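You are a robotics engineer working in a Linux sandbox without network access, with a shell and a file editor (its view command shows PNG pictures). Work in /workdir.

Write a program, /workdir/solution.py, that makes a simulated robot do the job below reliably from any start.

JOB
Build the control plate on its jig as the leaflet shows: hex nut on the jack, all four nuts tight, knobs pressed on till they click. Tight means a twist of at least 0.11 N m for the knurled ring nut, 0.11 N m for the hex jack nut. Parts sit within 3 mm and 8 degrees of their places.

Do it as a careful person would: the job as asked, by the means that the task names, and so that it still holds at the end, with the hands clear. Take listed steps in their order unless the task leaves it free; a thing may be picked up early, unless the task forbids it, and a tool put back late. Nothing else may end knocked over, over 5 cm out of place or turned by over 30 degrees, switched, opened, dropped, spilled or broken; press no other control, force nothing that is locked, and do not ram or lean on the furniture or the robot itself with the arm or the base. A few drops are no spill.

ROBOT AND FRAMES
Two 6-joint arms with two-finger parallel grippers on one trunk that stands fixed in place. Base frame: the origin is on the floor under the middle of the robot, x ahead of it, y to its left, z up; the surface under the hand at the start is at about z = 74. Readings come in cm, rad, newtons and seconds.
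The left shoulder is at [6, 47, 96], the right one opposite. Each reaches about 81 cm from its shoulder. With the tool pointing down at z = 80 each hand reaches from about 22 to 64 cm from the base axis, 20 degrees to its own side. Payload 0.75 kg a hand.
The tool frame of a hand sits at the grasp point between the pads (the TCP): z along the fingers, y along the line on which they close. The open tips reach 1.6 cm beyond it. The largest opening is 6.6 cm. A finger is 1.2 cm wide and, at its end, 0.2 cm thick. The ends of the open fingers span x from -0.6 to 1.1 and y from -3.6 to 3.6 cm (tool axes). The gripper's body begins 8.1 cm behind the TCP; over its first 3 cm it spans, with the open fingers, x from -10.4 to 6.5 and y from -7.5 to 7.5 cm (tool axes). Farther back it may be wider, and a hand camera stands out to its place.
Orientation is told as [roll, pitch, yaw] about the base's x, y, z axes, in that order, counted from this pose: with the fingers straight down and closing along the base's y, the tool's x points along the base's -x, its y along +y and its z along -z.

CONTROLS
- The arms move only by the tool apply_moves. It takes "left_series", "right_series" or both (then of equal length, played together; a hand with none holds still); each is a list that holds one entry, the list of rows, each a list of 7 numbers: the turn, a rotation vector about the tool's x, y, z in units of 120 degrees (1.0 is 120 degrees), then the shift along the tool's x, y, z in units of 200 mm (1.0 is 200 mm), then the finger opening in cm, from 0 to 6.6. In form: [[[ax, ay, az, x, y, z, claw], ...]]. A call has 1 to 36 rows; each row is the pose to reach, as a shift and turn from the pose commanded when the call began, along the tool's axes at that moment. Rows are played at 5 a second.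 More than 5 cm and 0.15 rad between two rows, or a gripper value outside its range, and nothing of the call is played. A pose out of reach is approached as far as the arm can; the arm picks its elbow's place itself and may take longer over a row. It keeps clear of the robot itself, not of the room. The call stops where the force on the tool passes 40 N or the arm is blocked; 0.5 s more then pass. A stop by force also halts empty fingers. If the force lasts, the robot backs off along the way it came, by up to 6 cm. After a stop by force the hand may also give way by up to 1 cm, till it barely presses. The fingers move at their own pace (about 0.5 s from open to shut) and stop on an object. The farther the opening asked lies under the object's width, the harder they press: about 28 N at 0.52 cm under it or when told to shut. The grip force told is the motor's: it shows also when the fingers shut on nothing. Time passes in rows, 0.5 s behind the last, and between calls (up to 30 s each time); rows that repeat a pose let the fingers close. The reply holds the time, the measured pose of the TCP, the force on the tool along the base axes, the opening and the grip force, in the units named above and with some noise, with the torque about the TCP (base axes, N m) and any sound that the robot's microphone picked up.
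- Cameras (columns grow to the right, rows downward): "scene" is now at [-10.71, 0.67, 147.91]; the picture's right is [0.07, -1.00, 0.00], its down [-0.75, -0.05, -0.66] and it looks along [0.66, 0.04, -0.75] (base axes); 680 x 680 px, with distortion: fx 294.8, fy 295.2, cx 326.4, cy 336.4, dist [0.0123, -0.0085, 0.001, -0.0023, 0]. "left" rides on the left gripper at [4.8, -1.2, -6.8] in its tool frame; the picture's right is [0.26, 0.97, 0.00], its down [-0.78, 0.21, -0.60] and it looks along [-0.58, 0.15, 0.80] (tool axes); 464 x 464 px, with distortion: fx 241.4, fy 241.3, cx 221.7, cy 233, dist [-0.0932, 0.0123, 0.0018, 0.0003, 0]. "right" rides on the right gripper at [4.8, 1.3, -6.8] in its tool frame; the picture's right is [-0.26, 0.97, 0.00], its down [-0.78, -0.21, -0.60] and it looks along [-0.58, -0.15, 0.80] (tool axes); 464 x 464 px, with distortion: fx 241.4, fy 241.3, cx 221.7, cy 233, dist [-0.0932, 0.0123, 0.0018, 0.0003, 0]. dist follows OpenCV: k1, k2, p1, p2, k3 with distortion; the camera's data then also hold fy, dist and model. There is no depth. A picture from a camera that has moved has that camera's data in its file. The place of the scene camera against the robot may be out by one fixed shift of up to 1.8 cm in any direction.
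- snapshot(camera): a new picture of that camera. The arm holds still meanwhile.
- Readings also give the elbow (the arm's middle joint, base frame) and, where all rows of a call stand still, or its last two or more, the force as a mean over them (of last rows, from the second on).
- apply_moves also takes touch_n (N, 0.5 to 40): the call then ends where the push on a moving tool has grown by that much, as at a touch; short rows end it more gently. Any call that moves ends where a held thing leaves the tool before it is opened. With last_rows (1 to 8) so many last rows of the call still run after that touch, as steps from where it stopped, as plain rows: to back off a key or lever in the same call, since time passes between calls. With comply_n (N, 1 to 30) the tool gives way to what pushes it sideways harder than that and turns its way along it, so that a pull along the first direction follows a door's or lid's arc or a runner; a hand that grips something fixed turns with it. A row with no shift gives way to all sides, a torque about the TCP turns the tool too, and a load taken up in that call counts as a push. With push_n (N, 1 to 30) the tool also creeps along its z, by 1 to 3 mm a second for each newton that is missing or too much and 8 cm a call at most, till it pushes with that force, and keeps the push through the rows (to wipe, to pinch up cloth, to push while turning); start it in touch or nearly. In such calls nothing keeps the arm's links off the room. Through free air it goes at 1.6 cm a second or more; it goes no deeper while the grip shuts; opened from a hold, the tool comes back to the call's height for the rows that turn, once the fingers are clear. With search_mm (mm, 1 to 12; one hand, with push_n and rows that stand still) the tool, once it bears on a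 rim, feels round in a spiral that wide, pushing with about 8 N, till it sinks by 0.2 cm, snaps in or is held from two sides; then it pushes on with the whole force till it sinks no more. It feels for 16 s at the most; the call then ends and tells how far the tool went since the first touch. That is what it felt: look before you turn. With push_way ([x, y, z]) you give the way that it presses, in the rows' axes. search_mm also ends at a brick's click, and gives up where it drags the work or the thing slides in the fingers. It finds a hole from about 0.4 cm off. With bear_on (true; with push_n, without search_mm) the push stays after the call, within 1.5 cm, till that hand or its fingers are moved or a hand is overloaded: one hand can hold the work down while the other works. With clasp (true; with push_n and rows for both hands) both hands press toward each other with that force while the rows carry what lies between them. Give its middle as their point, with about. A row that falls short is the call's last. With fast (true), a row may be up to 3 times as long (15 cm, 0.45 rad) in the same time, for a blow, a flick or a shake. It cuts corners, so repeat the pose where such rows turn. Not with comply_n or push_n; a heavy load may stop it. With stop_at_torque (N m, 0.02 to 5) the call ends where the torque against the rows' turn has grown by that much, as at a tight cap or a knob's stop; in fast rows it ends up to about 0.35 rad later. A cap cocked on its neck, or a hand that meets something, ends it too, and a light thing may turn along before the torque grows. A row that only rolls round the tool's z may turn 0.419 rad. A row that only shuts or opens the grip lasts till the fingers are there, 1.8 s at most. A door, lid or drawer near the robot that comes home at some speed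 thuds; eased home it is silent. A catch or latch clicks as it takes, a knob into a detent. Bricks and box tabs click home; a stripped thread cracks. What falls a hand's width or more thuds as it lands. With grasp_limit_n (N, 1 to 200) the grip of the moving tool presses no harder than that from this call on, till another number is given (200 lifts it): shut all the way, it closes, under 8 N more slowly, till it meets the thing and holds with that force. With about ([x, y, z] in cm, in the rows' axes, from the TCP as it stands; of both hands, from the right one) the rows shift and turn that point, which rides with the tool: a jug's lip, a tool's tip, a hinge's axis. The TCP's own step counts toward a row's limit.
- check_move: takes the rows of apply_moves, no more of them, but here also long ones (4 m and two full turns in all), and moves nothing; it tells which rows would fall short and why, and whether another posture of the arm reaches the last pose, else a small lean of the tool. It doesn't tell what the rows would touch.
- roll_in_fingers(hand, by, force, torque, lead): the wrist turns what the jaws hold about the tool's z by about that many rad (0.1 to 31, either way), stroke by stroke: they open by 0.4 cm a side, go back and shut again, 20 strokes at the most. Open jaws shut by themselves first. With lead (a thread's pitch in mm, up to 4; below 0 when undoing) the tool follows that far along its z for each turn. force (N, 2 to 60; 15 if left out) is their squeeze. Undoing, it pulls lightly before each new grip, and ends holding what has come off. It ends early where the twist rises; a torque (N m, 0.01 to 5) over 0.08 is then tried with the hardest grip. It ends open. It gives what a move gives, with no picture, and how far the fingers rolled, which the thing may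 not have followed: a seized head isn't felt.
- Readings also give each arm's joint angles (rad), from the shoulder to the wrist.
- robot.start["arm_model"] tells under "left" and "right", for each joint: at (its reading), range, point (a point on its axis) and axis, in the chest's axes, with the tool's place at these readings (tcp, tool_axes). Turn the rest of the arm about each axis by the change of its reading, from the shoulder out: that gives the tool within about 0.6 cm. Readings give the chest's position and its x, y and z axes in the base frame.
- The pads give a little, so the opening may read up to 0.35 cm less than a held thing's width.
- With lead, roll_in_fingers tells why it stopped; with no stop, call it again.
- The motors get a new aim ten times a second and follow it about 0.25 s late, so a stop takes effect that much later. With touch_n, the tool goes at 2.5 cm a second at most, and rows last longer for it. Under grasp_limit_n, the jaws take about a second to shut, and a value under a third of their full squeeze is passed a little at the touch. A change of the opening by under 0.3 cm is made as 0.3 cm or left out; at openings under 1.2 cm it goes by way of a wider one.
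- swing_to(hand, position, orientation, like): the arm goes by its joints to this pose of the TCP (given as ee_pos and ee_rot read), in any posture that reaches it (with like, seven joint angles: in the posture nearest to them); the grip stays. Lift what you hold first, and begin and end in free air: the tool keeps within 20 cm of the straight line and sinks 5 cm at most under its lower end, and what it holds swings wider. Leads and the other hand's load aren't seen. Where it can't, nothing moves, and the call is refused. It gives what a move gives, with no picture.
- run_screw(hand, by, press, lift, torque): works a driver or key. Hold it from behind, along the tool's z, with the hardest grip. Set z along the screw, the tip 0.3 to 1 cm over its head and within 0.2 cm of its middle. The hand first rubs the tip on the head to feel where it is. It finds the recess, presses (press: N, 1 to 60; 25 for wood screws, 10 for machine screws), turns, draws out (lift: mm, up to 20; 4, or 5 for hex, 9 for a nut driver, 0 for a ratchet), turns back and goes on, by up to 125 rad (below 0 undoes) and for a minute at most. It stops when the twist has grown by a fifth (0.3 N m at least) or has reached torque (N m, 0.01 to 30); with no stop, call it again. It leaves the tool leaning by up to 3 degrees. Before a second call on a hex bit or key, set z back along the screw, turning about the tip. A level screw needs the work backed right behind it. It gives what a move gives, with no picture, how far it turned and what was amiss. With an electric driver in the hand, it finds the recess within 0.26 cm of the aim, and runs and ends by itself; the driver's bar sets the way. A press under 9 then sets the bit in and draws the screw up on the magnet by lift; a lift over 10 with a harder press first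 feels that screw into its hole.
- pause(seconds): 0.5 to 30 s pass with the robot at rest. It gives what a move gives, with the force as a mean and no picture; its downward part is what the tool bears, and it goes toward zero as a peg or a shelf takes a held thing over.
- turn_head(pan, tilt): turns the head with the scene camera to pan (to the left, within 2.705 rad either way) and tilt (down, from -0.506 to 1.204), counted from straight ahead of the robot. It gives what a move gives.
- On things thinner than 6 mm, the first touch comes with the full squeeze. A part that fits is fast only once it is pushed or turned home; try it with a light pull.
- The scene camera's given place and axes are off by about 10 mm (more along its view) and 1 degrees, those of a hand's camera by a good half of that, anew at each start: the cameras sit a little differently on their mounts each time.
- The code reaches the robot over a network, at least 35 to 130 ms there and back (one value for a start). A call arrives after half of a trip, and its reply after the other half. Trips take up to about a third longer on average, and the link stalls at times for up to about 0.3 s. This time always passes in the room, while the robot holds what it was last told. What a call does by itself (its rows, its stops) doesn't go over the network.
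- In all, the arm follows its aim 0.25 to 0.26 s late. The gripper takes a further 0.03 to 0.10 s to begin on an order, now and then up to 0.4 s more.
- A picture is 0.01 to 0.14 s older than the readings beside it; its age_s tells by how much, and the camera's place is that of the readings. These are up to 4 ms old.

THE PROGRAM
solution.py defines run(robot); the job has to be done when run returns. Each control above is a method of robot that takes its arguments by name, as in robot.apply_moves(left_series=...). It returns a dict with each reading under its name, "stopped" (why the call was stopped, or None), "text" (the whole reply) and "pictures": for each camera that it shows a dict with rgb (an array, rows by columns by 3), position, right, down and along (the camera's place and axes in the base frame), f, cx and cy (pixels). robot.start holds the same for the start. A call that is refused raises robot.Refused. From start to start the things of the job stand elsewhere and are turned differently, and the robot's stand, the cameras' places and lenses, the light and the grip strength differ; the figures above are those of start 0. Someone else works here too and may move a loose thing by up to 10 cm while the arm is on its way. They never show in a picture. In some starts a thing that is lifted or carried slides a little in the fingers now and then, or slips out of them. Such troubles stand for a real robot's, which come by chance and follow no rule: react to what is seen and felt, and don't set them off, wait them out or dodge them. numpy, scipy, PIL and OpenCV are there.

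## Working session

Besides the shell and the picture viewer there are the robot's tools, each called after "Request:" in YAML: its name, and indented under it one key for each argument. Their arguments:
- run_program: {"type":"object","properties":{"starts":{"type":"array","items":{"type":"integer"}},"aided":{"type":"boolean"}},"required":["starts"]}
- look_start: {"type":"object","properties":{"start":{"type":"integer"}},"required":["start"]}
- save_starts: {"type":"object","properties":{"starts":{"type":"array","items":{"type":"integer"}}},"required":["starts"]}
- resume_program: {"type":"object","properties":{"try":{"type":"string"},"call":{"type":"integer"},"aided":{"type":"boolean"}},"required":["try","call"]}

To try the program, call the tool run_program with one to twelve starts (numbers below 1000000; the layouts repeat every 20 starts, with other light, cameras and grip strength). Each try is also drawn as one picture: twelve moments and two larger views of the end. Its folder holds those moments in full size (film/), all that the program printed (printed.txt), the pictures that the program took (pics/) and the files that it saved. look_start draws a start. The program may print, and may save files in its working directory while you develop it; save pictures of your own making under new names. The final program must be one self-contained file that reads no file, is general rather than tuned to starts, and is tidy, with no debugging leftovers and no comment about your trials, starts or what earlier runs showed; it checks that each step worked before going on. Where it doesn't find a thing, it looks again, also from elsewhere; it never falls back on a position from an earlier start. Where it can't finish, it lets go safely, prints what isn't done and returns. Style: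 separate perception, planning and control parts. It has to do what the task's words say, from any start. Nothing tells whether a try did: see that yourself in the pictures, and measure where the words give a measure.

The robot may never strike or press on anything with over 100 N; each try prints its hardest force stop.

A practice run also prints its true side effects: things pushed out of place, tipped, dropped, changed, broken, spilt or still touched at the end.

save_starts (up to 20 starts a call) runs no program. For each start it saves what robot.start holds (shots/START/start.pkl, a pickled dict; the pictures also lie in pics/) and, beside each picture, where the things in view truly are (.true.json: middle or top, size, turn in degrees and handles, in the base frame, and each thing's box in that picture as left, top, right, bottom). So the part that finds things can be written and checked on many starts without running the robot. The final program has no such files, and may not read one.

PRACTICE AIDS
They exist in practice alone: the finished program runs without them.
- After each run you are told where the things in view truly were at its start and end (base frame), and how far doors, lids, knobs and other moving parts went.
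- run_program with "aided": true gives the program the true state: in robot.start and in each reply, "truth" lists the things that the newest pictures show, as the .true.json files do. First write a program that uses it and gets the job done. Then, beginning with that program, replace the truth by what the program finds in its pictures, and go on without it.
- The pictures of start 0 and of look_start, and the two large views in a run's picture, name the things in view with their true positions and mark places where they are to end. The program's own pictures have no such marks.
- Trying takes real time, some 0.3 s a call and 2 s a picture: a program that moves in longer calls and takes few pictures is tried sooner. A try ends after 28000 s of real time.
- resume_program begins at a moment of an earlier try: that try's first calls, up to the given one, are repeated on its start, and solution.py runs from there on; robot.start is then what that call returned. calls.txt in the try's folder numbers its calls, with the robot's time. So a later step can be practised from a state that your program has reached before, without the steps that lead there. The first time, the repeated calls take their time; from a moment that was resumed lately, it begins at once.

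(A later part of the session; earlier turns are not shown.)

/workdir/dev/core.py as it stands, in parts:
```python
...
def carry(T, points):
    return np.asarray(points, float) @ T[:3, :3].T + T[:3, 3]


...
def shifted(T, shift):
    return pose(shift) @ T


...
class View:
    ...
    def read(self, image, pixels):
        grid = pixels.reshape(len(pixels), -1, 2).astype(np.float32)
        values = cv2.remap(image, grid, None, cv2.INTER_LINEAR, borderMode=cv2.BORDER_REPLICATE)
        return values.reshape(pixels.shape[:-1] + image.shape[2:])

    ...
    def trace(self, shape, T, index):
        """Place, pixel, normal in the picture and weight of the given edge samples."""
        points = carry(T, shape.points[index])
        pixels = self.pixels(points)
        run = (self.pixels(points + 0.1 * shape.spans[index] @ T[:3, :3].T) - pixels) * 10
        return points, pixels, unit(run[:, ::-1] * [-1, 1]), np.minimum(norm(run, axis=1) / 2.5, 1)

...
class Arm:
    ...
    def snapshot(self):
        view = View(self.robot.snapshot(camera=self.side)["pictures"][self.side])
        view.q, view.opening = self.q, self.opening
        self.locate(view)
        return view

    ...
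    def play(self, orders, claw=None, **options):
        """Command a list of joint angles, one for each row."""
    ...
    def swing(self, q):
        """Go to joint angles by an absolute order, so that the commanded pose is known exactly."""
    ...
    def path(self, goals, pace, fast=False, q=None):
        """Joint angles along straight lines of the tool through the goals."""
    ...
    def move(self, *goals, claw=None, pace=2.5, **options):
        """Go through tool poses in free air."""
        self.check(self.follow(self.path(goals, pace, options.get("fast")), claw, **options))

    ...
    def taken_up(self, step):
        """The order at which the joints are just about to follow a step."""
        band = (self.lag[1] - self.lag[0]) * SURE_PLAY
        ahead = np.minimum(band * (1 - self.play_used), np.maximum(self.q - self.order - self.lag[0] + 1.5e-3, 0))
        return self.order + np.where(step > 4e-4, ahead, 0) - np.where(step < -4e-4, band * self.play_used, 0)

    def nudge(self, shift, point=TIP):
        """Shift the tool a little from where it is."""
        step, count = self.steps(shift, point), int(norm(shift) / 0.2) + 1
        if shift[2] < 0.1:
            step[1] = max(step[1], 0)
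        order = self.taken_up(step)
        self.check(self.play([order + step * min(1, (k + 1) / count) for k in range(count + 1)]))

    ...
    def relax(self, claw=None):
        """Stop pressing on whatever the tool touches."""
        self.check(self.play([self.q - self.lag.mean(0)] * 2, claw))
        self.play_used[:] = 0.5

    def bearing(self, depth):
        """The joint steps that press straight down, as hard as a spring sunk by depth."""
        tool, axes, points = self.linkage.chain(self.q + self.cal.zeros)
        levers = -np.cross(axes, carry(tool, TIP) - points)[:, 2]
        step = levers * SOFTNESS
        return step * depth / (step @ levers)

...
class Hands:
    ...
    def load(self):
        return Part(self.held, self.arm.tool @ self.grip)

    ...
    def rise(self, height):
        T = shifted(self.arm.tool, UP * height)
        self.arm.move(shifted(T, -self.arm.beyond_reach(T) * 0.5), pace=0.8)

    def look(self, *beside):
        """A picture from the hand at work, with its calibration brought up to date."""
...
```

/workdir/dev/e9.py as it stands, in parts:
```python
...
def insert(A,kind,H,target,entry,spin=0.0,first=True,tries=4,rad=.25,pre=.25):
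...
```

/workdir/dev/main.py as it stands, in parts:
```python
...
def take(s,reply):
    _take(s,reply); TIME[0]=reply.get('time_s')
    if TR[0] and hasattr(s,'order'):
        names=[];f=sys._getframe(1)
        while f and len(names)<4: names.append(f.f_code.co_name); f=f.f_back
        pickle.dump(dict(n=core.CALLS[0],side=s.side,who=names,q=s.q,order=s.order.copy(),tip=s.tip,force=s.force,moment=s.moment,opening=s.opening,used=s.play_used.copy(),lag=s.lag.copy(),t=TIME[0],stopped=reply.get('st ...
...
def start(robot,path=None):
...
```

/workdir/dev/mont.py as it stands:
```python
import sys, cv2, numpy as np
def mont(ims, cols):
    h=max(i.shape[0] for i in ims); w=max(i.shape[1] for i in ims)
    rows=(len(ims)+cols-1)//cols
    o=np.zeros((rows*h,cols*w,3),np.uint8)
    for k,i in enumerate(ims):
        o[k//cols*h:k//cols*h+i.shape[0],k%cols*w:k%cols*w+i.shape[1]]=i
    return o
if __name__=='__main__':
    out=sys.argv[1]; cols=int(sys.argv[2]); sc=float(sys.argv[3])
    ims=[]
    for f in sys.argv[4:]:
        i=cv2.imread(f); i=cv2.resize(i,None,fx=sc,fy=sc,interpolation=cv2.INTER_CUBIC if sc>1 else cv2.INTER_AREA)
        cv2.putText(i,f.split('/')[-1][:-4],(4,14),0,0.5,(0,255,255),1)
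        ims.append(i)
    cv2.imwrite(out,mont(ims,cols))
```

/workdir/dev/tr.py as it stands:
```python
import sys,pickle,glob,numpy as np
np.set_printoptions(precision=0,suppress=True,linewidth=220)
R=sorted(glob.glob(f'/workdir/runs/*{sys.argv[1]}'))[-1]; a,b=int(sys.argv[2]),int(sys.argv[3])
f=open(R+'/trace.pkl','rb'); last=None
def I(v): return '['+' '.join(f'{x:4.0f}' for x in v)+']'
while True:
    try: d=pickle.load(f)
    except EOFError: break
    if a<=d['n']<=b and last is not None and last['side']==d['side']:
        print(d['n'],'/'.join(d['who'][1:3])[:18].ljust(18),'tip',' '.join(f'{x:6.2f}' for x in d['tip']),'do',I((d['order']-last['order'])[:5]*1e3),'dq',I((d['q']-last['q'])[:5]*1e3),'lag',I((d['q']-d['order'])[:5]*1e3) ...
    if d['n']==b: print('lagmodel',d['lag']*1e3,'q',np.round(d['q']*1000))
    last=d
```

```bash
cd /workdir && R=runs/041_start166; python3 dev/mont.py /tmp/m.png 4 1 $R/o0526_sight.jpg $R/o0548_nut.jpg $R/o0566_nut.jpg $R/o0588_nut.jpg $R/o0593_nut.jpg $R/o0616_nut.jpg $R/o0629_nut.jpg $R/o0640_sight.jpg; python3 dev/tr.py 041_start166 564 600
```

```text
564 follow/turn_nut    tip   0.30  -2.18   3.69 do [   0    0    0    1    1] dq [   0    1   -2    1    3] lag [  -0    5    1   -2    0] u [   5   10    6] F [   6   -6    8] 1.58 
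565 relax/screw_down   tip   0.27  -2.15   3.54 do [  -0  -18   -8   -2    0] dq [  -0    0    4    0   -5] lag [  -0   23   13   -0   -5] u [   5    5    0] F [  -1    2   -1] 2.58 
567 follow/take_nut    tip   0.08  -2.09   3.69 do [   0    0    0    2  -20] dq [   0   -1   -3    2  -19] lag [  -0   22   10   -0   -4] u [   5    5    5] F [   1   -1    0] 2.58 
568 follow/take_nut    tip   0.15  -2.49   3.74 do [   0    0    0    9   16] dq [  -0    2   -5    7   20] lag [  -0   24    4   -2    0] u [   5    5    5] F [  -1    2    0] 2.58 
569 follow/take_nut    tip   0.23  -2.51   3.79 do [   0    0    0   -6    2] dq [  -0    0   -3   -2    4] lag [  -1   25    2    2    3] u [   5    5    5] F [   3   -3    0] 2.58 
570 nudge/glide        tip   0.19  -2.38   3.65 do [   0   19    0    5   13] dq [  -0    2    1    3    2] lag [  -1    8    3   -1   -8] u [   5   10    5] F [   1   -0    1] 2.58 
571 nudge/glide        tip  -0.04  -2.12   3.46 do [  -0    0    0   -4    8] dq [   0    3    1    0   11] lag [  -0   11    4    3   -4] u [   5   10    5] F [  -8    7    1] 2.58 
572 follow/move        tip   0.11  -2.39   3.75 do [   6  -62   38   -9  -43] dq [   2  -13   16  -10  -26] lag [  -4   59  -18    2   13] u [  10    0   10] F [  12  -12   -2] 2.58 
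573 nudge/glide        tip  -0.15  -1.98   3.39 do [   0   41    0    5   12] dq [   0   -3   19    5   -3] lag [  -4   16    1    1   -3] u [  10   10   10] F [   1   -0    1] 2.58 
574 follow/move        tip   0.25  -2.06   3.88 do [   0   -1    5   -5  -15] dq [   4   -5   -8   -1   -0] lag [   1   12  -12    5   12] u [  10   10   10] F [   3   -3    3] 2.58 
575 nudge/glide        tip   0.08  -2.12   3.43 do [  -0    4   -0  -13   -3] dq [   0    2   12   -8  -16] lag [   1   10   -0   10   -1] u [   9   10   10] F [  -4    4    2] 2.58 
576 clamp/take_nut     tip   0.26  -2.30   4.08 do [   0    3    1    0    0] dq [   1   -9   -5   -3    3] lag [   2   -2   -6    7    2] u [   9   10   10] F [  -4    6    9] 1.58 
577 follow/turn_nut    tip  -0.10  -2.06   3.74 do [   0    0    0  -15   -3] dq [   3    7   -3  -19  -15] lag [   5    6   -9    3  -10] u [   9   10   10] F [   7   -5    5] 1.58 
578 follow/turn_nut    tip   0.31  -2.05   3.71 do [   0    0    0   13   18] dq [  -5   -2    4   11   11] lag [   0    4   -5    0  -17] u [   9   10   10] F [  11  -10    5] 1.58 
579 follow/turn_nut    tip   0.32  -2.13   3.66 do [   0    0    0    4    0] dq [   0    0    1    2   -1] lag [   0    4   -4   -2  -18] u [   9   10   10] F [  10   -9    5] 1.58 
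580 relax/screw_down   tip   0.30  -1.96   3.51 do [   1  -24   -8   -2  -20] dq [   0    1    3    4    1] lag [  -0   29    8    4    3] u [  10    3    5] F [  -2    2    0] 2.56 
581 follow/take_nut    tip  -0.13  -2.22   3.65 do [   0    0    0  -11  -22] dq [  -0    0   -5  -17  -20] lag [  -0   30    2   -2    5] u [   5    5    5] F [  -0    1   -1] 2.56 
582 follow/take_nut    tip   0.38  -2.51   3.66 do [   0    0    0   25   14] dq [  -0    0   -0   27    3] lag [  -0   30    2   -1   -6] u [   5    5    5] F [   5   -5   -1] 2.56 
583 follow/take_nut    tip   0.41  -2.30   3.61 do [   0    0    0    0    4] dq [   0   -0    2    3    7] lag [  -0   29    4    2   -3] u [   5    5    5] F [   8   -6   -2] 2.56 
584 nudge/glide        tip  -0.03  -2.32   3.54 do [  -0    0    0  -14   13] dq [  -1   -1    5  -14    8] lag [  -1   28    9    2   -8] u [   4    5    5] F [   2   -1   -2] 2.56 
585 clamp/take_nut     tip   0.13  -2.24   3.60 do [   0   21    1    0    0] dq [   2    1   -4    2    2] lag [   2    8    4    4   -6] u [   4   10    6] F [  -2    3    2] 1.58 
586 follow/turn_nut    tip  -0.00  -2.30   3.56 do [   0    0    0  -11  -34] dq [  -1   -2    4    5  -15] lag [   1    7    8   20   13] u [   4   10    6] F [   0   -0    1] 1.58 STOP
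587 relax/screw_down   tip   0.02  -2.31   3.55 do [   1  -21    4   19   11] dq [  -1    1   -1    2   -0] lag [  -1   29    4    2    2] u [   5    5    5] F [   4   -5    0] 2.58 
589 follow/take_nut    tip   0.04  -2.27   3.58 do [   0    0    0   -4   12] dq [   0   -0    0   -8   13] lag [  -1   28    4   -2    3] u [   5    5    5] F [  -5    5   -0] 2.58 
590 clamp/take_nut     tip   0.15  -2.27   3.57 do [   0   21    1    0    0] dq [   0    0    0    2   -4] lag [  -0    8    3    1   -1] u [   5   10    6] F [   2   -2    8] 1.60 
591 follow/turn_nut    tip   0.05  -2.31   3.55 do [   0    0    0    9  -15] dq [   0    1   -1    4   -6] lag [  -0    8    2   -5    8] u [   5   10    6] F [   2   -2   10] 1.60 
592 relax/tighten      tip   0.10  -2.31   3.45 do [   0  -20   -3   -5    6] dq [   0    1    1    1   -4] lag [  -0   29    6    1   -2] u [   6    5    4] F [   4   -6    2] 2.60 
594 follow/take_nut    tip   0.34  -2.00   3.45 do [   0    0    0   -6    8] dq [   5   -1    2   -3    9] lag [   5   28    8    4   -1] u [   5    5    5] F [   2   -0   -0] 2.58 
595 follow/move        tip  -0.04  -2.45   3.88 do [  -6   17  -24   14   14] dq [ -13   -3  -10    7   15] lag [  -2    9   22   -4    0] u [   0   10    0] F [ -10   10    3] 2.60 
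596 nudge/glide        tip   0.27  -2.33   3.69 do [   0    2   -0   11   -4] dq [  -0    6   -5   15   -4] lag [  -2   13   17    0    1] u [   1   10    0] F [ -10    9    2] 2.60 
597 clamp/take_nut     tip   0.25  -2.36   3.70 do [   0    3    1   -0    0] dq [  -0    1   -1   -1    1] lag [  -2   10   14   -1    2] u [   1   10    1] F [  -3    1    4] 1.60 
598 follow/turn_nut    tip   0.03  -2.43   3.69 do [   0    0    0    4  -11] dq [  -1    1   -2    1   -2] lag [  -3   12   12   -3   11] u [   1   10    1] F [  -9    9    4] 1.60 
599 relax/tighten      tip   0.05  -2.44   3.68 do [  -3  -16    7   -3    9] dq [  -1   -0    0    3   -1] lag [  -1   28    5    3    1] u [   0    5    6] F [   3   -2   -0] 2.60 
```

View /tmp/m.png

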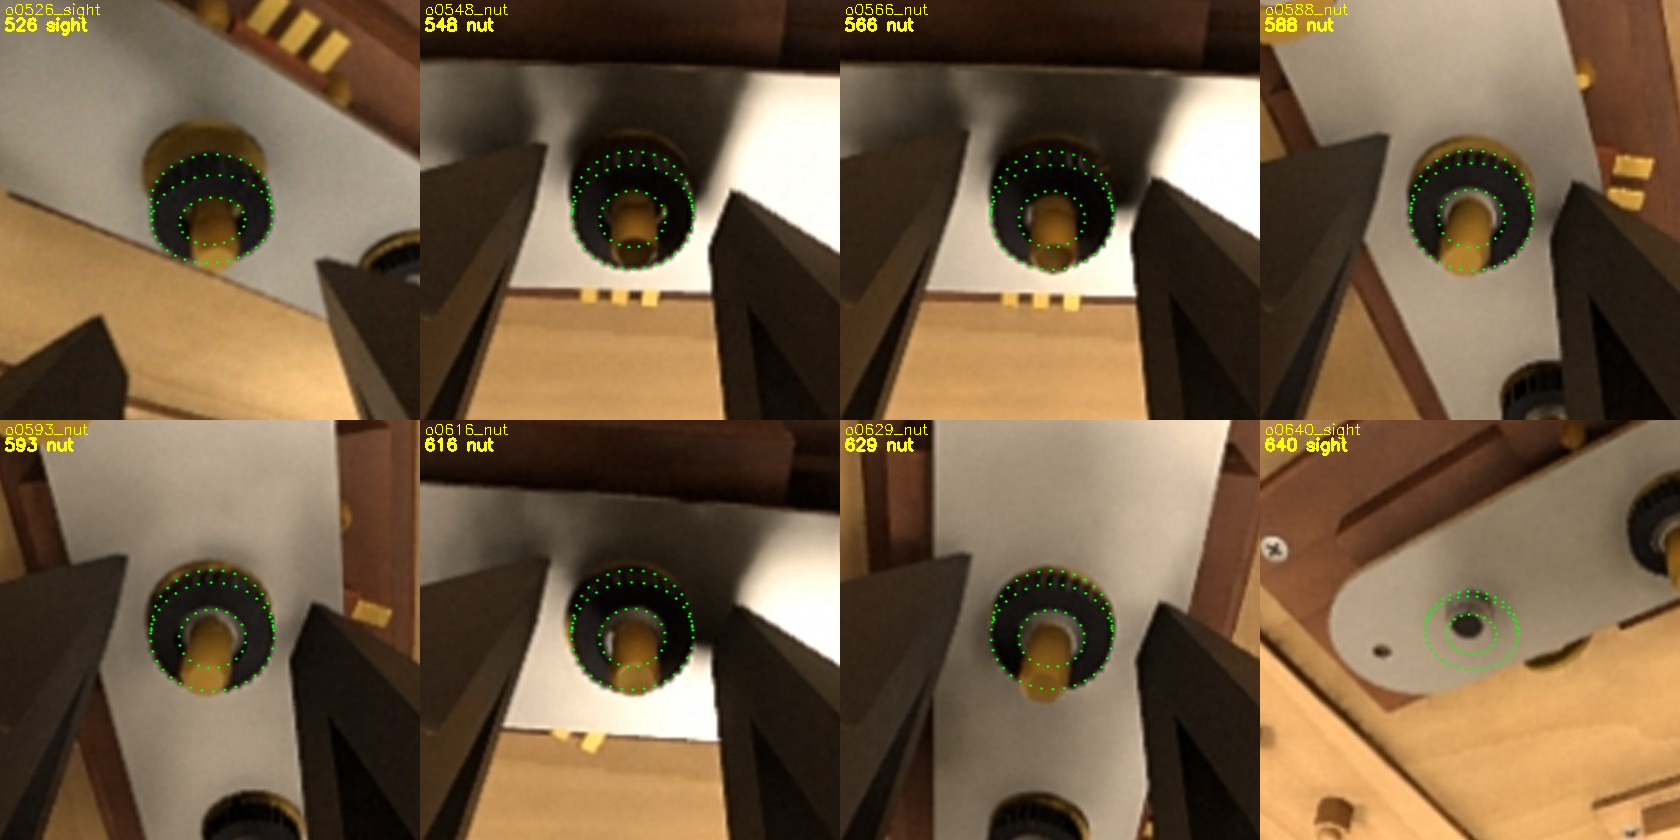

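```bash
cd /workdir && sed -n 1,60p dev/harness.py; sed -n 572,580p runs/041_start166/calls.txt | cut -c1-400; sed -n 712,720p runs/041_start168/calls.txt | cut -c1-300
```

```text
import pickle, os, time, glob
import numpy as np
import core
from core import *
class Counted:
    """counts calls, keeps truth"""
    def __init__(s,robot): s.r=robot; s.start=robot.start; s.Refused=robot.Refused; s.truth=robot.start.get('truth'); s.last=None
    def __getattr__(s,n):
        if n.startswith('__') or n=='r': raise AttributeError(n)
        f=getattr(s.r,n)
        def g(**k):
            core.CALLS[0]+=1
            r=f(**k)
            if 'truth' in r: s.truth=r['truth']
            s.last=r
            return r
        return g
    def __reduce__(s): return (int,())
def begin(robot):
    core.LOG[0]=open('log.txt','w')
    return Counted(robot)
def save(name,state):
    pickle.dump((core.CALLS[0],state),open(f'ck_{name}.pkl','wb')); note('CHECKPOINT',name); print('ck',name,core.CALLS[0])
def load(path):
    n,state=pickle.load(open(path,'rb')); core.CALLS[0]=n
    return state
def truth_parts(truth,origin):
    out=[]
    if isinstance(truth,dict): truth=truth['things']
    for t in truth:
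        c=np.array(t['centre'])-origin; yaw=deg(t['yaw']+90)
        k={'control pot':POT,'jack socket':JACK,'bare control plate':PLATE,'brass washer':WASHER,'knurled ring nut':RING_NUT,'hex jack nut':HEX_NUT,'cream dome knob':KNOB}.get(t['name'])
        if k is None: continue
        c[2]-=k.height/2
        if k is POT: c[:2]+=0.65*np.array([np.cos(yaw),np.sin(yaw)])
        if k in (POT,JACK,KNOB) and c[2]<0.3: c[2]=0
        out.append((k,upright(c,yaw)))
    return out
def overlay(view,items,scale=2,centre=None,half=None):
    im=cv2.resize(view.rgb[...,::-1],None,fx=scale,fy=scale,interpolation=cv2.INTER_CUBIC)
    for shape,T,col in items:
        idx=view.visible(shape,T)
        if len(idx)==0: continue
        for p in view.pixels(carry(T,shape.points[idx])):
            cv2.circle(im,tuple(np.round(((p+.5)*scale-.5)*16).astype(int)),12,col,-1,cv2.LINE_AA,4)
    if centre is not None:
        c=(view.pixels(np.array(centre,float))*scale).astype(int); h=int(half*scale)
        im=cv2.copyMakeBorder(im,h,h,h,h,0); c=np.clip(c,0,464*scale); im=im[c[1]:c[1]+2*h,c[0]:c[0]+2*h]
    return im
572 800.1 s apply_moves
573 801.0 s apply_moves
574 802.8 s apply_moves
575 804.0 s apply_moves
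576 805.1 s apply_moves
577 807.5 s apply_moves
578 810.3 s apply_moves
579 811.2 s apply_moves
580 812.2 s apply_moves
712 1004.6 s apply_moves
713 1006.4 s apply_moves
714 1007.6 s apply_moves
715 1009.4 s apply_moves
716 1010.5 s apply_moves
717 1011.5 s apply_moves
718 1013.5 s apply_moves
719 1013.6 s snapshot
720 1014.6 s apply_moves
```

```bash
cd /workdir && cat > dev/t41.py <<'EOF'
import sys,pickle,glob,numpy as np
rows=[]
for R in sorted(glob.glob('/workdir/runs/0[34]*_start*')):
    try: f=open(R+'/trace.pkl','rb')
    except: continue
    L=[]
    while True:
        try: L.append(pickle.load(f))
        except Exception: break
    for i,d in enumerate(L[1:-1],1):
        if d['who'][1]=='clamp':
            j=i+1; top=d['tip'][2]
            while j<len(L) and L[j]['who'][2] in('turn_nut','screw_down','tighten') and L[j]['who'][1] in ('follow','relax'):
                top=max(top,L[j]['tip'][2]); j+=1
            rows.append((d['q'][2],L[i-1]['tip'][2],d['tip'][2]-L[i-1]['tip'][2],top-L[i-1]['tip'][2],d['opening'],d['force'][2],R.split('/')[-1],d['n'],d['side'],d['tip'][1]))
a=np.array([r[:6] for r in rows]); print(len(a))
for lo,hi in ((0,.46),(.46,.6),(.6,.8),(.8,1),(1,2)):
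    m=(a[:,0]>lo)&(a[:,0]<=hi); print(lo,hi,m.sum(),'z before',np.percentile(a[m,1],[5,50,95]).round(2),'clamp dz',np.percentile(a[m,2],[1,5,50,95,99,100]).round(2),'top',np.percentile(a[m,3],[50,95,99,100]).round(2))
for r in sorted(rows,key=lambda r:-r[3])[:25]: print(*[f'{x:.2f}' if isinstance(x,float) else x for x in r])
EOF
python3 dev/t41.py
```

```text
1303
0 0.46 352 z before [3.45 3.64 3.9 ] clamp dz [-0.27 -0.13 -0.02  0.06  0.19  0.27] top [0.01 0.53 0.98 1.62]
0.46 0.6 88 z before [3.48 3.63 3.81] clamp dz [-0.1  -0.05 -0.01  0.06  0.25  0.67] top [-0.01  0.21  0.49  0.67]
0.6 0.8 240 z before [3.48 3.61 3.85] clamp dz [-0.07 -0.05 -0.01  0.02  0.06  0.09] top [-0.    0.14  0.23  0.24]
0.8 1 226 z before [3.48 3.63 3.88] clamp dz [-0.1  -0.06 -0.01  0.02  0.04  0.65] top [-0.01  0.07  0.28  0.65]
1 2 397 z before [3.5  3.66 3.89] clamp dz [-0.08 -0.04 -0.01  0.01  0.04  0.05] top [-0.01  0.02  0.06  0.16]
0.44 3.45 0.18 1.62 1.56 8.50 041_start168 716 left 2.14
0.39 3.88 0.23 1.22 1.57 -0.30 034_start142 719 right 2.15
0.39 3.59 -0.03 1.07 1.57 4.40 034_start142 801 right 2.28
0.38 3.58 -0.05 0.99 1.56 2.90 034_start128 695 left 1.82
0.38 3.51 0.05 0.96 1.57 2.30 035_start162 855 right 2.41
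0.41 3.84 -0.04 0.89 1.60 8.30 035_start162 844 right 2.34
0.38 3.36 0.13 0.74 1.59 1.60 034_start142 902 right 2.21
0.41 3.70 0.08 0.70 1.59 -0.90 034_start142 793 right 2.34
0.37 3.70 0.02 0.70 1.57 2.00 034_start142 1179 right 2.19
0.38 3.54 0.00 0.69 1.60 6.00 034_start128 834 right -2.00
0.49 3.52 0.67 0.67 0.00 7.30 041_start166 945 left -6.74
0.39 3.63 -0.01 0.67 1.57 6.10 034_start142 878 right 2.29
0.81 3.43 0.65 0.65 1.58 9.20 041_start166 576 left -2.30
0.39 3.75 -0.04 0.64 1.56 4.60 041_start164 899 right 6.56
0.37 3.74 -0.00 0.62 1.57 8.50 034_start142 734 right 2.30
0.39 3.77 -0.04 0.59 1.56 1.90 041_start164 889 right 6.40
0.37 3.80 -0.02 0.58 1.59 7.00 034_start142 727 right 2.31
0.41 3.60 -0.04 0.57 1.57 9.80 041_start163 657 left 1.95
0.38 3.60 -0.02 0.54 1.57 6.70 034_start142 936 right 2.17
0.39 3.62 -0.00 0.53 1.57 7.30 034_start142 1306 right 2.28
0.36 3.51 -0.01 0.53 1.57 9.50 035_start162 927 right 2.39
0.41 3.53 -0.07 0.53 1.56 8.80 034_start128 712 left 2.03
0.40 3.73 -0.05 0.51 1.56 1.50 041_start164 872 right 6.53
0.37 3.58 0.00 0.50 1.55 2.40 035_start162 1224 left 6.31
0.38 3.67 -0.02 0.49 1.57 4.10 034_start142 853 right 2.37
```

```bash
cd /workdir && python3 dev/tr.py 041_start166 938 956; cat > dev/exp.py <<'EOF'
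from main import *
def restore(robot,run,ck,n):
    job=start(robot,f'/workdir/runs/{run}/ck{ck:04d}.pkl'); core.CALLS[0]=n
    f=open(f'/workdir/runs/{run}/trace.pkl','rb'); L={}
    while True:
        try: d=pickle.load(f); L[d['n']]=d
        except EOFError: break
    d=L[n]; arm=[a for a in job.hands.arms if a.side==d['side']][0]; job.hands.arm=arm
    arm.order=d['order'].copy(); arm.lag=d['lag'].copy(); arm.play_used=d['used'].copy(); arm.take(robot.start); arm.in_step=False
    return job,arm,L
def show(job,arm,tag,pic=True):
    r=arm.reply
    print(tag,'t',r['time_s'],'tip',arm.tip.round(2),'lag',((arm.q-arm.order)*1e3).round(0),'J',r[arm.side+'_joint angles'],'F',arm.force,'op',arm.opening)
    if pic:
        v=arm.snapshot(); t=job.robot.truth
        t=t['things'] if isinstance(t,dict) else t
        print('   ',[(x['name'].split()[-1],np.round(x['centre'],2).tolist(),x['yaw']) for x in t if x['name'].split()[-1] in('nut','washer','pot','plate') and abs(x['centre'][0]-45)<1.5])
def run(robot):
    job,arm,L=restore(robot,'041_start166',526,575); arm.claw=2.61
    show(job,arm,'start',False)
    arm.play([arm.order,L[576]['order']],0); show(job,arm,'clamped')
    for k in range(3):
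        arm.take(job.robot.pause(seconds=0.5)); show(job,arm,'pause',k==2)
EOF
cat > solution.py <<'EOF'
import sys; sys.path.insert(0,'/workdir/dev')
from exp import run
EOF
```

```text
938 follow/turn_nut    tip   0.33  -6.42   3.51 do [   0    0    0    2    2] dq [  -0    1    3    1   -5] lag [  -1   21  -10   -6    2] u [  10   10    6] F [   8  -10    5] 1.41 
939 relax/screw_down   tip   0.41  -6.45   3.67 do [  -1   -7  -12   -5   -2] dq [  -0    2   -9    3    7] lag [  -0   30   -6    3   11] u [   5    7    0] F [ -10   11   -0] 2.51 
941 follow/take_nut    tip   0.15  -6.06   3.63 do [   0    0    0   12  -11] dq [   0   -1    3   10  -15] lag [  -0   29   -3   -0    7] u [   5    5    5] F [  -0    1    0] 2.51 
942 follow/take_nut    tip  -0.03  -6.42   3.66 do [   0    0    0   -1   24] dq [  -0   -3    5   -1   19] lag [  -0   26    2    0    2] u [   5    5    5] F [   8   -8    0] 2.51 
943 follow/take_nut    tip   0.07  -6.39   3.50 do [   0    0    0   -3    1] dq [   1    3   -1   -3    1] lag [   0   29    1   -0    1] u [   5    5    5] F [  -1    1   -0] 2.51 
944 nudge/glide        tip   0.21  -6.47   3.52 do [   0    0   -0    6  -15] dq [   1   -1    1   -0   -8] lag [   1   28    2   -6    9] u [   5    5    5] F [  -5    6    0] 2.51 
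945 clamp/take_nut     tip   0.57  -6.74   4.19 do [   0   14    1   -0    0] dq [  -1  -13    4    7  -15] lag [   0    1    6    1   -6] u [   5   10    6] F [   2   -3    7] 0.00 
946 relax/take_nut     tip   0.55  -6.72   4.15 do [   0  -27    3    1  -11] dq [   0    3   -4   -1    4] lag [   1   31   -1   -1    8] u [   6    0    8] F [  -8    9   -1] 2.51 
947 follow/move        tip   0.54  -6.68   4.61 do [   0  -22  -23    0   31] dq [  -0    2  -21    1   25] lag [   0   55    2   -0    3] u [   5    0    0] F [  -2    3   -4] 2.51 
948 nudge/glide        tip   0.42  -6.66   4.64 do [  -0   37    0   -5    8] dq [  -1    0   -1   -1    6] lag [  -0   19    0    3    1] u [   5   10    0] F [  -5    6    1] 2.51 
949 nudge/glide        tip   0.31  -6.59   4.52 do [  -0   10    0   -1    3] dq [   0    2    1   -3    3] lag [   0   10    1    1    1] u [   5   10    0] F [  -1    1    3] 2.51 
950 nudge/glide        tip   0.19  -6.47   3.85 do [   0    9    0    4   -7] dq [  -0   13   -2    0    1] lag [  -0   14   -2   -2    9] u [   5   10    0] F [ -13   14    1] 2.51 
951 nudge/glide        tip   0.20  -6.42   3.40 do [   0    4   -0    1   -5] dq [   0   -0   16    1  -19] lag [   0   10   15   -3   -5] u [   5   10    0] F [   6   -7    3] 2.51 
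952 follow/move        tip   0.16  -6.48   3.63 do [   6  -57   40  -17  -23] dq [   2  -11   14   -7  -10] lag [  -5   56  -11    7    9] u [  10    0   10] F [  13  -16   -3] 2.51 
953 clamp/take_nut     tip   0.14  -6.44   3.77 do [   0   34    1    0    0] dq [   2   -5    5   -5    0] lag [  -3   16   -7    2    9] u [  10   10   10] F [  -2    2    1] 1.43 
954 follow/turn_nut    tip  -0.01  -6.29   3.52 do [   0    0    0    3  -27] dq [  -2    2    4   -0  -31] lag [  -4   18   -3   -2    5] u [  10   10   10] F [   1   -4    3] 1.43 
955 follow/turn_nut    tip   0.04  -6.27   3.55 do [   0    0    0  -16   27] dq [   1    1   -4  -11    4] lag [  -3   20   -6    3  -18] u [  10   10   10] F [   9   -8    4] 1.43 STOP
956 relax/screw_down   tip   0.03  -6.26   3.54 do [  -3  -13   -7    2  -23] dq [  -0   -2    3    2   -3] lag [  -1   31    4    2    2] u [   5    5    5] F [   6   -6   -0] 2.53 
lagmodel [[-3. 15. -8. -2.  1. -4.]
 [ 2. 50.  9.  3.  9.  2.]] q [-828. -298.  497.  -11. 1384.  286.]
```

Request:
resume_program:
  try: "041_start166"
  call: 575
  aided: true

```text
start 166: the program ran to its end; ended at 809 s after 6 calls; force stops 0; side effects: cp nut2 is still touched; cp washer3 is still touched; picture: runs/042_start166/film.png
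truly, at the start (base frame, cm): control pot middle [31.7, 24.4, 75.6], turned -170.0 degrees; control pot middle [33.5, 10.1, 75.6], turned -15.0 degrees; control pot middle [33.7, 33.5, 75.6], turned -82.0 degrees; jack socket middle [28.9, 12.9, 75.5], turned 168.0 degrees; bare control plate middle [57.0, 10.0, 75.8], turned -90.0 degrees; brass washer middle [42.2, -7.8, 74.6], turned 91.0 degrees; brass washer middle [47.6, -7.5, 74.6], turned 84.0 degrees; brass washer middle [51.2, -5.9, 75.7], turned 90.0 degrees; brass washer middle [55.6, -7.1, 75.2], turned 111.0 degrees; knurled ring nut middle [42.4, -11.5, 75.8], turned 90.0 degrees; knurled ring nut middle [46.8, -11.5, 75.8], turned 90.0 degrees; knurled ring nut middle [51.2, -11.5, 75.8], turned 90.0 degrees; hex jack nut middle [55.6, -11.5, 75.8], turned 90.0 degrees; cream dome knob middle [51.4, 29.2, 74.9], turned 65.0 degrees; cream dome knob middle [55.4, 41.3, 74.9], turned 134.0 degrees; cream dome knob middle [36.8, 17.6, 74.9], turned -152.0 degrees
truly, at the end (base frame, cm): control pot middle [44.4, 12.2, 77.8], turned -92.0 degrees; control pot middle [44.5, 7.9, 77.9], turned -90.0 degrees; control pot middle [44.4, 16.3, 77.4], turned -92.0 degrees; jack socket middle [45.0, 3.7, 76.3], turned 90.0 degrees; bare control plate middle [45.2, 10.0, 77.6], turned -90.0 degrees; brass washer middle [45.1, 12.1, 77.6], turned 94.0 degrees; brass washer middle [45.2, 7.8, 77.9], turned 100.0 degrees; brass washer middle [45.7, 3.9, 78.1], turned -60.0 degrees; knurled ring nut middle [45.1, 12.2, 77.9], turned 76.0 degrees; knurled ring nut middle [45.2, 7.9, 78.2], turned -6.0 degrees; knurled ring nut middle [51.2, -11.5, 75.8], turned 90.0 degrees; hex jack nut middle [55.6, -11.5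, 75.8], turned 90.0 degrees; cream dome knob middle [51.4, 29.2, 74.9], turned 65.0 degrees; cream dome knob middle [55.4, 41.3, 74.9], turned 134.0 degrees; cream dome knob middle [36.8, 17.6, 74.9], turned -152.0 degrees; blue lead middle [38.5, -39.0, 74.2]
start t 804.0 tip [ 0.09 -2.16  3.42] lag [ 1. 11. -1. 10. -0. -3.] J [0.773, 0.916, 0.0, 1.016, 0.009, 1.244, 2.648] F [-3.6  3.9  2.3] op 2.58
clamped t 805.2 tip [ 0.29 -2.32  4.09] lag [ 2. -1. -9.  8.  5. -2.] J [0.771, 0.908, 0.0, 1.011, 0.01, 1.248, 2.648] F [-4.7  6.6 10.3] op 1.58
    [('pot', [44.5, 12.2, 77.8], -92.0), ('pot', [44.5, 7.9, 77.9], -90.0), ('pot', [44.4, 16.3, 77.5], -92.0), ('plate', [45.2, 10.0, 77.6], -90.0), ('washer', [45.1, 16.4, 77.4], 59.0), ('washer', [45.1, 12.1, 77.7], 94.0), ('washer', [45.2, 7.8, 77.9], 100.0), ('washer', [45.7, 3.9, 78.0], -60.0), ('nut', [45.1, 12.2, 78.0], 76.0), ('nut', [45.2, 7.9, 78.3], -6.0)]
pause t 806.3 tip [ 0.29 -2.33  4.08] lag [ 2. -0. -9.  8.  5. -2.] J [0.771, 0.908, 0.0, 1.009, 0.01, 1.248, 2.648] F [-4.9  5.5 10.7] op 1.58
pause t 807.4 tip [ 0.29 -2.33  4.07] lag [ 2. -0. -9.  8.  4. -2.] J [0.771, 0.908, 0.0, 1.009, 0.01, 1.248, 2.648] F [-4.9  5.3 11. ] op 1.58
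pause t 808.6 tip [ 0.29 -2.33  4.07] lag [  3.   1. -11.   6.   6.  -1.] J [0.771, 0.908, 0.0, 1.009, 0.01, 1.248, 2.648] F [-5.9  6.8 11.4] op 1.58
    [('pot', [44.4, 12.2, 77.8], -92.0), ('pot', [44.5, 7.9, 77.9], -90.0), ('pot', [44.4, 16.3, 77.4], -92.0), ('plate', [45.2, 10.0, 77.6], -90.0), ('washer', [45.1, 16.4, 77.4], 59.0), ('washer', [45.1, 12.1, 77.6], 94.0), ('washer', [45.2, 7.8, 77.9], 100.0), ('washer', [45.7, 3.9, 78.1], -60.0), ('nut', [45.1, 12.2, 77.9], 76.0), ('nut', [45.2, 7.9, 78.2], -6.0)]
```

```bash
cd /workdir && python3 - <<'EOF'
import re
s=open('dev/exp.py').read()
s=s[:s.index('def run(robot)')]+'''def run(robot):
    job,arm,L=restore(robot,'041_start166',526,575); arm.claw=2.61
    show(job,arm,'start',False)
    for c in (2.2,1.85,1.5,1.2,0):
        arm.play([arm.order],c); show(job,arm,f'claw {c}',c in(1.85,0))
    arm.play([L[576]['order']],0); show(job,arm,'down')
'''
open('dev/exp.py','w').write(s)
EOF
cat >> dev/t41.py <<'EOF'
print('low ones')
for r in sorted(rows,key=lambda r:r[1])[:70]: print(*[f'{x:.2f}' if isinstance(x,float) else x for x in r])
EOF
python3 dev/t41.py | sed -n '/low ones/,$p' | cut -c1-70 | paste - - 
```

```text
low ones	0.53 3.26 0.01 0.01 1.65 7.00 041_start169 677 left -2.20
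0.84 3.28 -0.01 -0.01 1.65 10.00 041_start165 746 right 6.32	0.83 3.28 -0.00 -0.00 1.65 9.60 041_start165 756 right 6.37
0.41 3.29 0.00 0.00 1.68 2.70 041_start163 825 right -2.04	0.41 3.30 -0.01 -0.01 1.68 11.40 041_start163 892 right -2.03
0.40 3.30 0.04 0.04 1.66 1.70 035_start149 899 right -6.27	0.41 3.30 0.02 0.02 1.68 8.50 041_start163 867 right -2.09
0.45 3.31 -0.01 -0.01 1.68 10.10 041_start168 693 left 1.98	0.45 3.31 0.02 0.02 1.70 2.80 034_start128 888 right -2.14
0.84 3.31 -0.02 -0.02 1.65 7.90 041_start165 715 right 6.28	0.38 3.35 0.09 0.09 1.62 9.50 034_start142 1031 right 2.27
0.38 3.36 0.13 0.74 1.59 1.60 034_start142 902 right 2.21	0.38 3.37 0.11 0.11 1.59 5.30 034_start142 1138 right 2.10
0.40 3.38 0.14 0.27 1.59 6.90 034_start142 1199 right 2.18	0.37 3.39 0.06 0.21 1.62 9.10 034_start142 1475 right 2.28
0.53 3.39 0.08 0.08 1.57 0.00 041_start169 725 left -2.31	0.40 3.40 0.01 0.31 1.62 8.70 034_start142 1521 right 2.28
0.51 3.42 0.04 0.05 1.40 5.40 034_start126 948 left -6.34	0.39 3.42 0.27 0.27 1.57 2.40 034_start142 1085 right 2.28
0.39 3.43 0.02 0.27 1.59 5.00 034_start142 1044 right 2.14	0.81 3.43 0.65 0.65 1.58 9.20 041_start166 576 left -2.30
0.40 3.44 0.04 0.19 1.58 5.10 041_start164 924 right 6.61	0.40 3.44 -0.03 0.09 1.40 3.40 035_start157 894 right -6.26
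0.40 3.44 -0.02 0.30 1.58 9.50 034_start123 944 right -2.11	0.40 3.45 0.03 0.15 1.59 1.90 034_start142 829 right 2.43
0.40 3.45 0.02 0.26 1.60 8.00 035_start162 963 right 2.28	0.41 3.45 0.05 0.11 1.57 9.80 035_start162 983 right 2.29
0.44 3.45 0.18 1.62 1.56 8.50 041_start168 716 left 2.14	0.38 3.46 -0.03 -0.03 1.62 11.00 034_start142 1254 right 2.14
0.40 3.46 -0.01 0.09 1.62 5.90 041_start164 970 right 6.47	0.83 3.47 -0.03 -0.03 1.57 3.90 041_start169 540 left 1.98
0.75 3.47 0.00 0.00 1.60 2.80 041_start161 493 right -2.11	0.57 3.47 -0.01 0.00 1.43 3.20 034_start130 940 left -6.49
1.00 3.47 0.01 0.01 1.40 4.90 041_start172 869 right -6.34	1.28 3.47 -0.00 -0.00 1.58 5.00 035_start153 755 left 6.05
0.78 3.47 0.02 0.05 1.61 5.00 041_start168 465 left 6.21	0.84 3.47 -0.05 -0.04 1.55 4.80 035_start149 483 left 1.86
1.09 3.47 -0.01 0.03 1.57 4.20 035_start151 413 right 2.11	0.68 3.47 -0.01 -0.01 1.57 5.20 041_start172 452 left 1.87
0.42 3.47 -0.02 0.02 1.56 6.80 034_start128 863 right -2.01	0.86 3.47 -0.01 -0.01 1.43 3.00 041_start160 812 left -6.53
0.54 3.47 -0.01 0.02 1.57 3.00 041_start169 654 left -2.21	0.98 3.48 0.00 0.00 1.41 4.90 035_start152 781 right -6.28
0.73 3.48 -0.01 -0.01 1.43 3.60 041_start168 586 right -6.31	0.72 3.48 0.02 0.04 1.55 8.50 035_start152 441 left 1.82
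0.76 3.48 -0.01 -0.01 1.55 7.20 034_start124 763 right -2.09	1.09 3.48 -0.01 -0.01 1.56 4.70 035_start151 408 right 2.13
1.09 3.48 0.01 0.02 1.56 6.60 041_start160 553 left -2.15	0.77 3.48 -0.02 -0.01 1.58 5.40 035_start146 729 left -2.19
1.27 3.48 -0.00 0.01 1.54 5.50 041_start171 624 right -1.99	0.77 3.48 0.00 0.02 1.56 3.10 041_start164 614 right -2.04
0.77 3.48 -0.00 -0.00 1.58 2.70 034_start123 490 left 6.12	1.09 3.48 -0.01 -0.01 1.58 2.50 034_start127 522 left 1.98
1.28 3.48 -0.00 -0.00 1.59 4.50 041_start160 420 left 2.07	1.29 3.48 0.01 0.01 1.59 8.10 041_start160 437 left 1.88
0.54 3.48 -0.03 -0.00 1.57 2.20 041_start169 740 left -2.28	0.75 3.48 -0.02 -0.00 1.42 5.50 034_start123 655 right -6.27
1.28 3.48 -0.06 -0.04 1.56 10.40 041_start160 428 left 2.03	0.76 3.48 0.00 0.00 1.55 4.60 035_start152 508 right -2.01
0.83 3.48 -0.02 -0.02 1.58 4.40 041_start165 734 right 6.27	0.86 3.48 0.00 0.01 1.57 2.90 041_start171 741 right 6.30
0.75 3.48 -0.01 0.16 1.43 9.30 034_start128 585 right -6.26	0.41 3.48 -0.03 0.01 1.56 6.70 034_start128 910 right -2.11
0.98 3.48 -0.01 -0.00 1.54 4.80 041_start172 769 left 6.08	0.44 3.48 0.04 0.04 1.58 2.20 035_start157 775 left -2.33
0.44 3.48 -0.03 -0.03 1.57 5.50 035_start162 766 right -2.12	0.77 3.49 -0.02 0.09 1.57 7.40 041_start163 447 left 6.19
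0.50 3.49 -0.06 0.07 1.56 8.30 041_start164 538 right 2.17	0.43 3.49 -0.02 -0.02 1.57 5.30 034_start142 616 right -2.03
0.51 3.49 0.01 0.05 1.43 3.60 041_start166 970 left -6.50	
```

Request:
resume_program:
  try: "041_start166"
  call: 575
  aided: true

```text
start 166: the program ran to its end; ended at 811 s after 9 calls; force stops 0; side effects: cp plate is still touched; cp nut2 is still touched; cp washer3 is still touched; picture: runs/043_start166/film.png
truly, at the start (base frame, cm): control pot middle [31.7, 24.4, 75.6], turned -170.0 degrees; control pot middle [33.5, 10.1, 75.6], turned -15.0 degrees; control pot middle [33.7, 33.5, 75.6], turned -82.0 degrees; jack socket middle [28.9, 12.9, 75.5], turned 168.0 degrees; bare control plate middle [57.0, 10.0, 75.8], turned -90.0 degrees; brass washer middle [42.2, -7.8, 74.6], turned 91.0 degrees; brass washer middle [47.6, -7.5, 74.6], turned 84.0 degrees; brass washer middle [51.2, -5.9, 75.7], turned 90.0 degrees; brass washer middle [55.6, -7.1, 75.2], turned 111.0 degrees; knurled ring nut middle [42.4, -11.5, 75.8], turned 90.0 degrees; knurled ring nut middle [46.8, -11.5, 75.8], turned 90.0 degrees; knurled ring nut middle [51.2, -11.5, 75.8], turned 90.0 degrees; hex jack nut middle [55.6, -11.5, 75.8], turned 90.0 degrees; cream dome knob middle [51.4, 29.2, 74.9], turned 65.0 degrees; cream dome knob middle [55.4, 41.3, 74.9], turned 134.0 degrees; cream dome knob middle [36.8, 17.6, 74.9], turned -152.0 degrees
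truly, at the end (base frame, cm): control pot middle [44.3, 12.1, 77.4], turned -93.0 degrees; control pot middle [44.4, 7.9, 77.4], turned -93.0 degrees; control pot middle [44.4, 16.3, 77.4], turned -90.0 degrees; jack socket middle [45.0, 3.7, 76.3], turned 90.0 degrees; bare control plate middle [45.0, 9.9, 77.1], turned -91.0 degrees; brass washer middle [44.9, 12.0, 77.3], turned 93.0 degrees; brass washer middle [45.0, 7.8, 77.3], turned 90.0 degrees; brass washer middle [44.9, 3.6, 77.3], turned -103.0 degrees; knurled ring nut middle [45.0, 12.1, 77.6], turned 75.0 degrees; knurled ring nut middle [45.0, 7.9, 77.8], turned -10.0 degrees; knurled ring nut middle [51.2, -11.5, 75.8], turned 90.0 degrees; hex jack nut middle [55.6, -11.5, 75.8], turned 90.0 degrees; cream dome knob middle [51.4, 29.2, 74.9], turned 65.0 degrees; cream dome knob middle [55.4, 41.3, 74.9], turned 134.0 degrees; cream dome knob middle [36.8, 17.6, 74.9], turned -152.0 degrees; blue lead middle [38.5, -39.0, 74.2]
start t 804.0 tip [ 0.09 -2.16  3.42] lag [ 1. 11. -1. 10. -0. -3.] J [0.773, 0.916, 0.0, 1.016, 0.009, 1.244, 2.648] F [-3.6  3.9  2.3] op 2.58
claw 2.2 t 805.3 tip [-0.03 -2.15  3.29] lag [ 1. 13. -1.  5.  2. -2.] J [0.773, 0.918, 0.0, 1.016, 0.01, 1.246, 2.648] F [-7.1  8.1  2.2] op 2.19
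claw 1.85 t 806.5 tip [ 0.03 -2.14  3.28] lag [ 2. 12.  1.  6. -2. -3.] J [0.771, 0.918, 0.0, 1.018, 0.012, 1.243, 2.648] F [ 5.9 -5.3  7.6] op 1.86
    [('pot', [44.3, 12.1, 77.4], -93.0), ('pot', [44.4, 7.9, 77.4], -93.0), ('pot', [44.4, 16.3, 77.4], -90.0), ('plate', [45.0, 9.9, 77.1], -91.0), ('washer', [44.9, 12.0, 77.3], 93.0), ('washer', [45.0, 7.9, 77.3], 97.0), ('washer', [44.9, 3.6, 77.3], -103.0), ('nut', [45.0, 12.1, 77.6], 75.0), ('nut', [45.0, 7.9, 77.8], -10.0)]
claw 1.5 t 807.9 tip [ 0.   -2.11  3.29] lag [ 3. 13. -1.  4.  3. -2.] J [0.771, 0.918, 0.0, 1.016, 0.012, 1.246, 2.648] F [-7.5  7.7  0.9] op 1.71
claw 1.2 t 808.9 tip [ 0.04 -2.14  3.27] lag [ 3. 12.  1.  3. -3. -1.] J [0.771, 0.918, 0.0, 1.018, 0.012, 1.241, 2.648] F [ 7.8 -5.9  7.9] op 1.69
claw 0 t 809.6 tip [ 0.03 -2.14  3.28] lag [ 3. 13. -1.  4. -0. -2.] J [0.771, 0.918, 0.0, 1.016, 0.014, 1.243, 2.648] F [-5.9  6.3  1.9] op 1.67
    [('pot', [44.3, 12.1, 77.4], -93.0), ('pot', [44.4, 7.9, 77.4], -93.0), ('pot', [44.4, 16.3, 77.4], -90.0), ('plate', [45.0, 9.9, 77.1], -91.0), ('washer', [44.9, 12.0, 77.3], 93.0), ('washer', [45.0, 7.8, 77.3], 90.0), ('washer', [44.9, 3.6, 77.3], -103.0), ('nut', [45.0, 12.1, 77.6], 75.0), ('nut', [45.0, 7.9, 77.8], -10.0)]
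down t 810.4 tip [ 0.03 -2.14  3.28] lag [ 3. 11. -3.  4. -0. -2.] J [0.771, 0.918, 0.0, 1.016, 0.014, 1.244, 2.648] F [-5.3  5.6  3.9] op 1.67
    [('pot', [44.3, 12.1, 77.4], -93.0), ('pot', [44.4, 7.9, 77.4], -93.0), ('pot', [44.4, 16.3, 77.4], -90.0), ('plate', [45.0, 9.9, 77.1], -91.0), ('washer', [44.9, 12.0, 77.3], 93.0), ('washer', [45.0, 7.8, 77.3], 90.0), ('washer', [44.9, 3.6, 77.3], -103.0), ('nut', [45.0, 12.1, 77.6], 75.0), ('nut', [45.0, 7.9, 77.8], -10.0)]
```

```bash
cd /workdir && python3 - <<'EOF'
import re
s=open('dev/exp.py').read()
s=s[:s.index('def run(robot)')]+'''def run(robot):
    job,arm,L=restore(robot,'041_start166',526,575); arm.claw=2.61
    H=job.hands; goal=shifted(arm.tool,np.array([0,-2.1,3.45])-arm.tip)
    H.rise(2.5); arm.swing(arm.order); H.look()
    for k in range(45):
        variant='ABC'[k%3]
        arm.move(shifted(goal,UP*0.7),pace=0.8)
        for _ in range(10):
            miss=carry(goal,TIP)-arm.tip
            if miss[2]>-0.03: break
            arm.nudge(np.r_[miss[:2],-max(-miss[2]*0.5-CREEP,0)])
        z=arm.tip.copy(); down=arm.bearing(0.2); rows=[arm.order, arm.taken_up(down * [0, 1, 0, 0, 0, 0]) + down]
        if variant=='A': arm.play(rows,0,grasp_limit_n=200)
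        if variant=='B': arm.play(rows,0,grasp_limit_n=40)
        if variant=='C': arm.play(rows[:1],1.95,grasp_limit_n=200); z=arm.tip.copy(); arm.play(rows,0)
        print(k,variant,z.round(2),'->',(arm.tip-z).round(2),arm.opening,arm.reply['left_grasp_force'],arm.reply['time_s'])
        arm.relax(2.61); H.rise(1.2)
'''
open('dev/exp.py','w').write(s)
EOF
```

```text
(no output)
```

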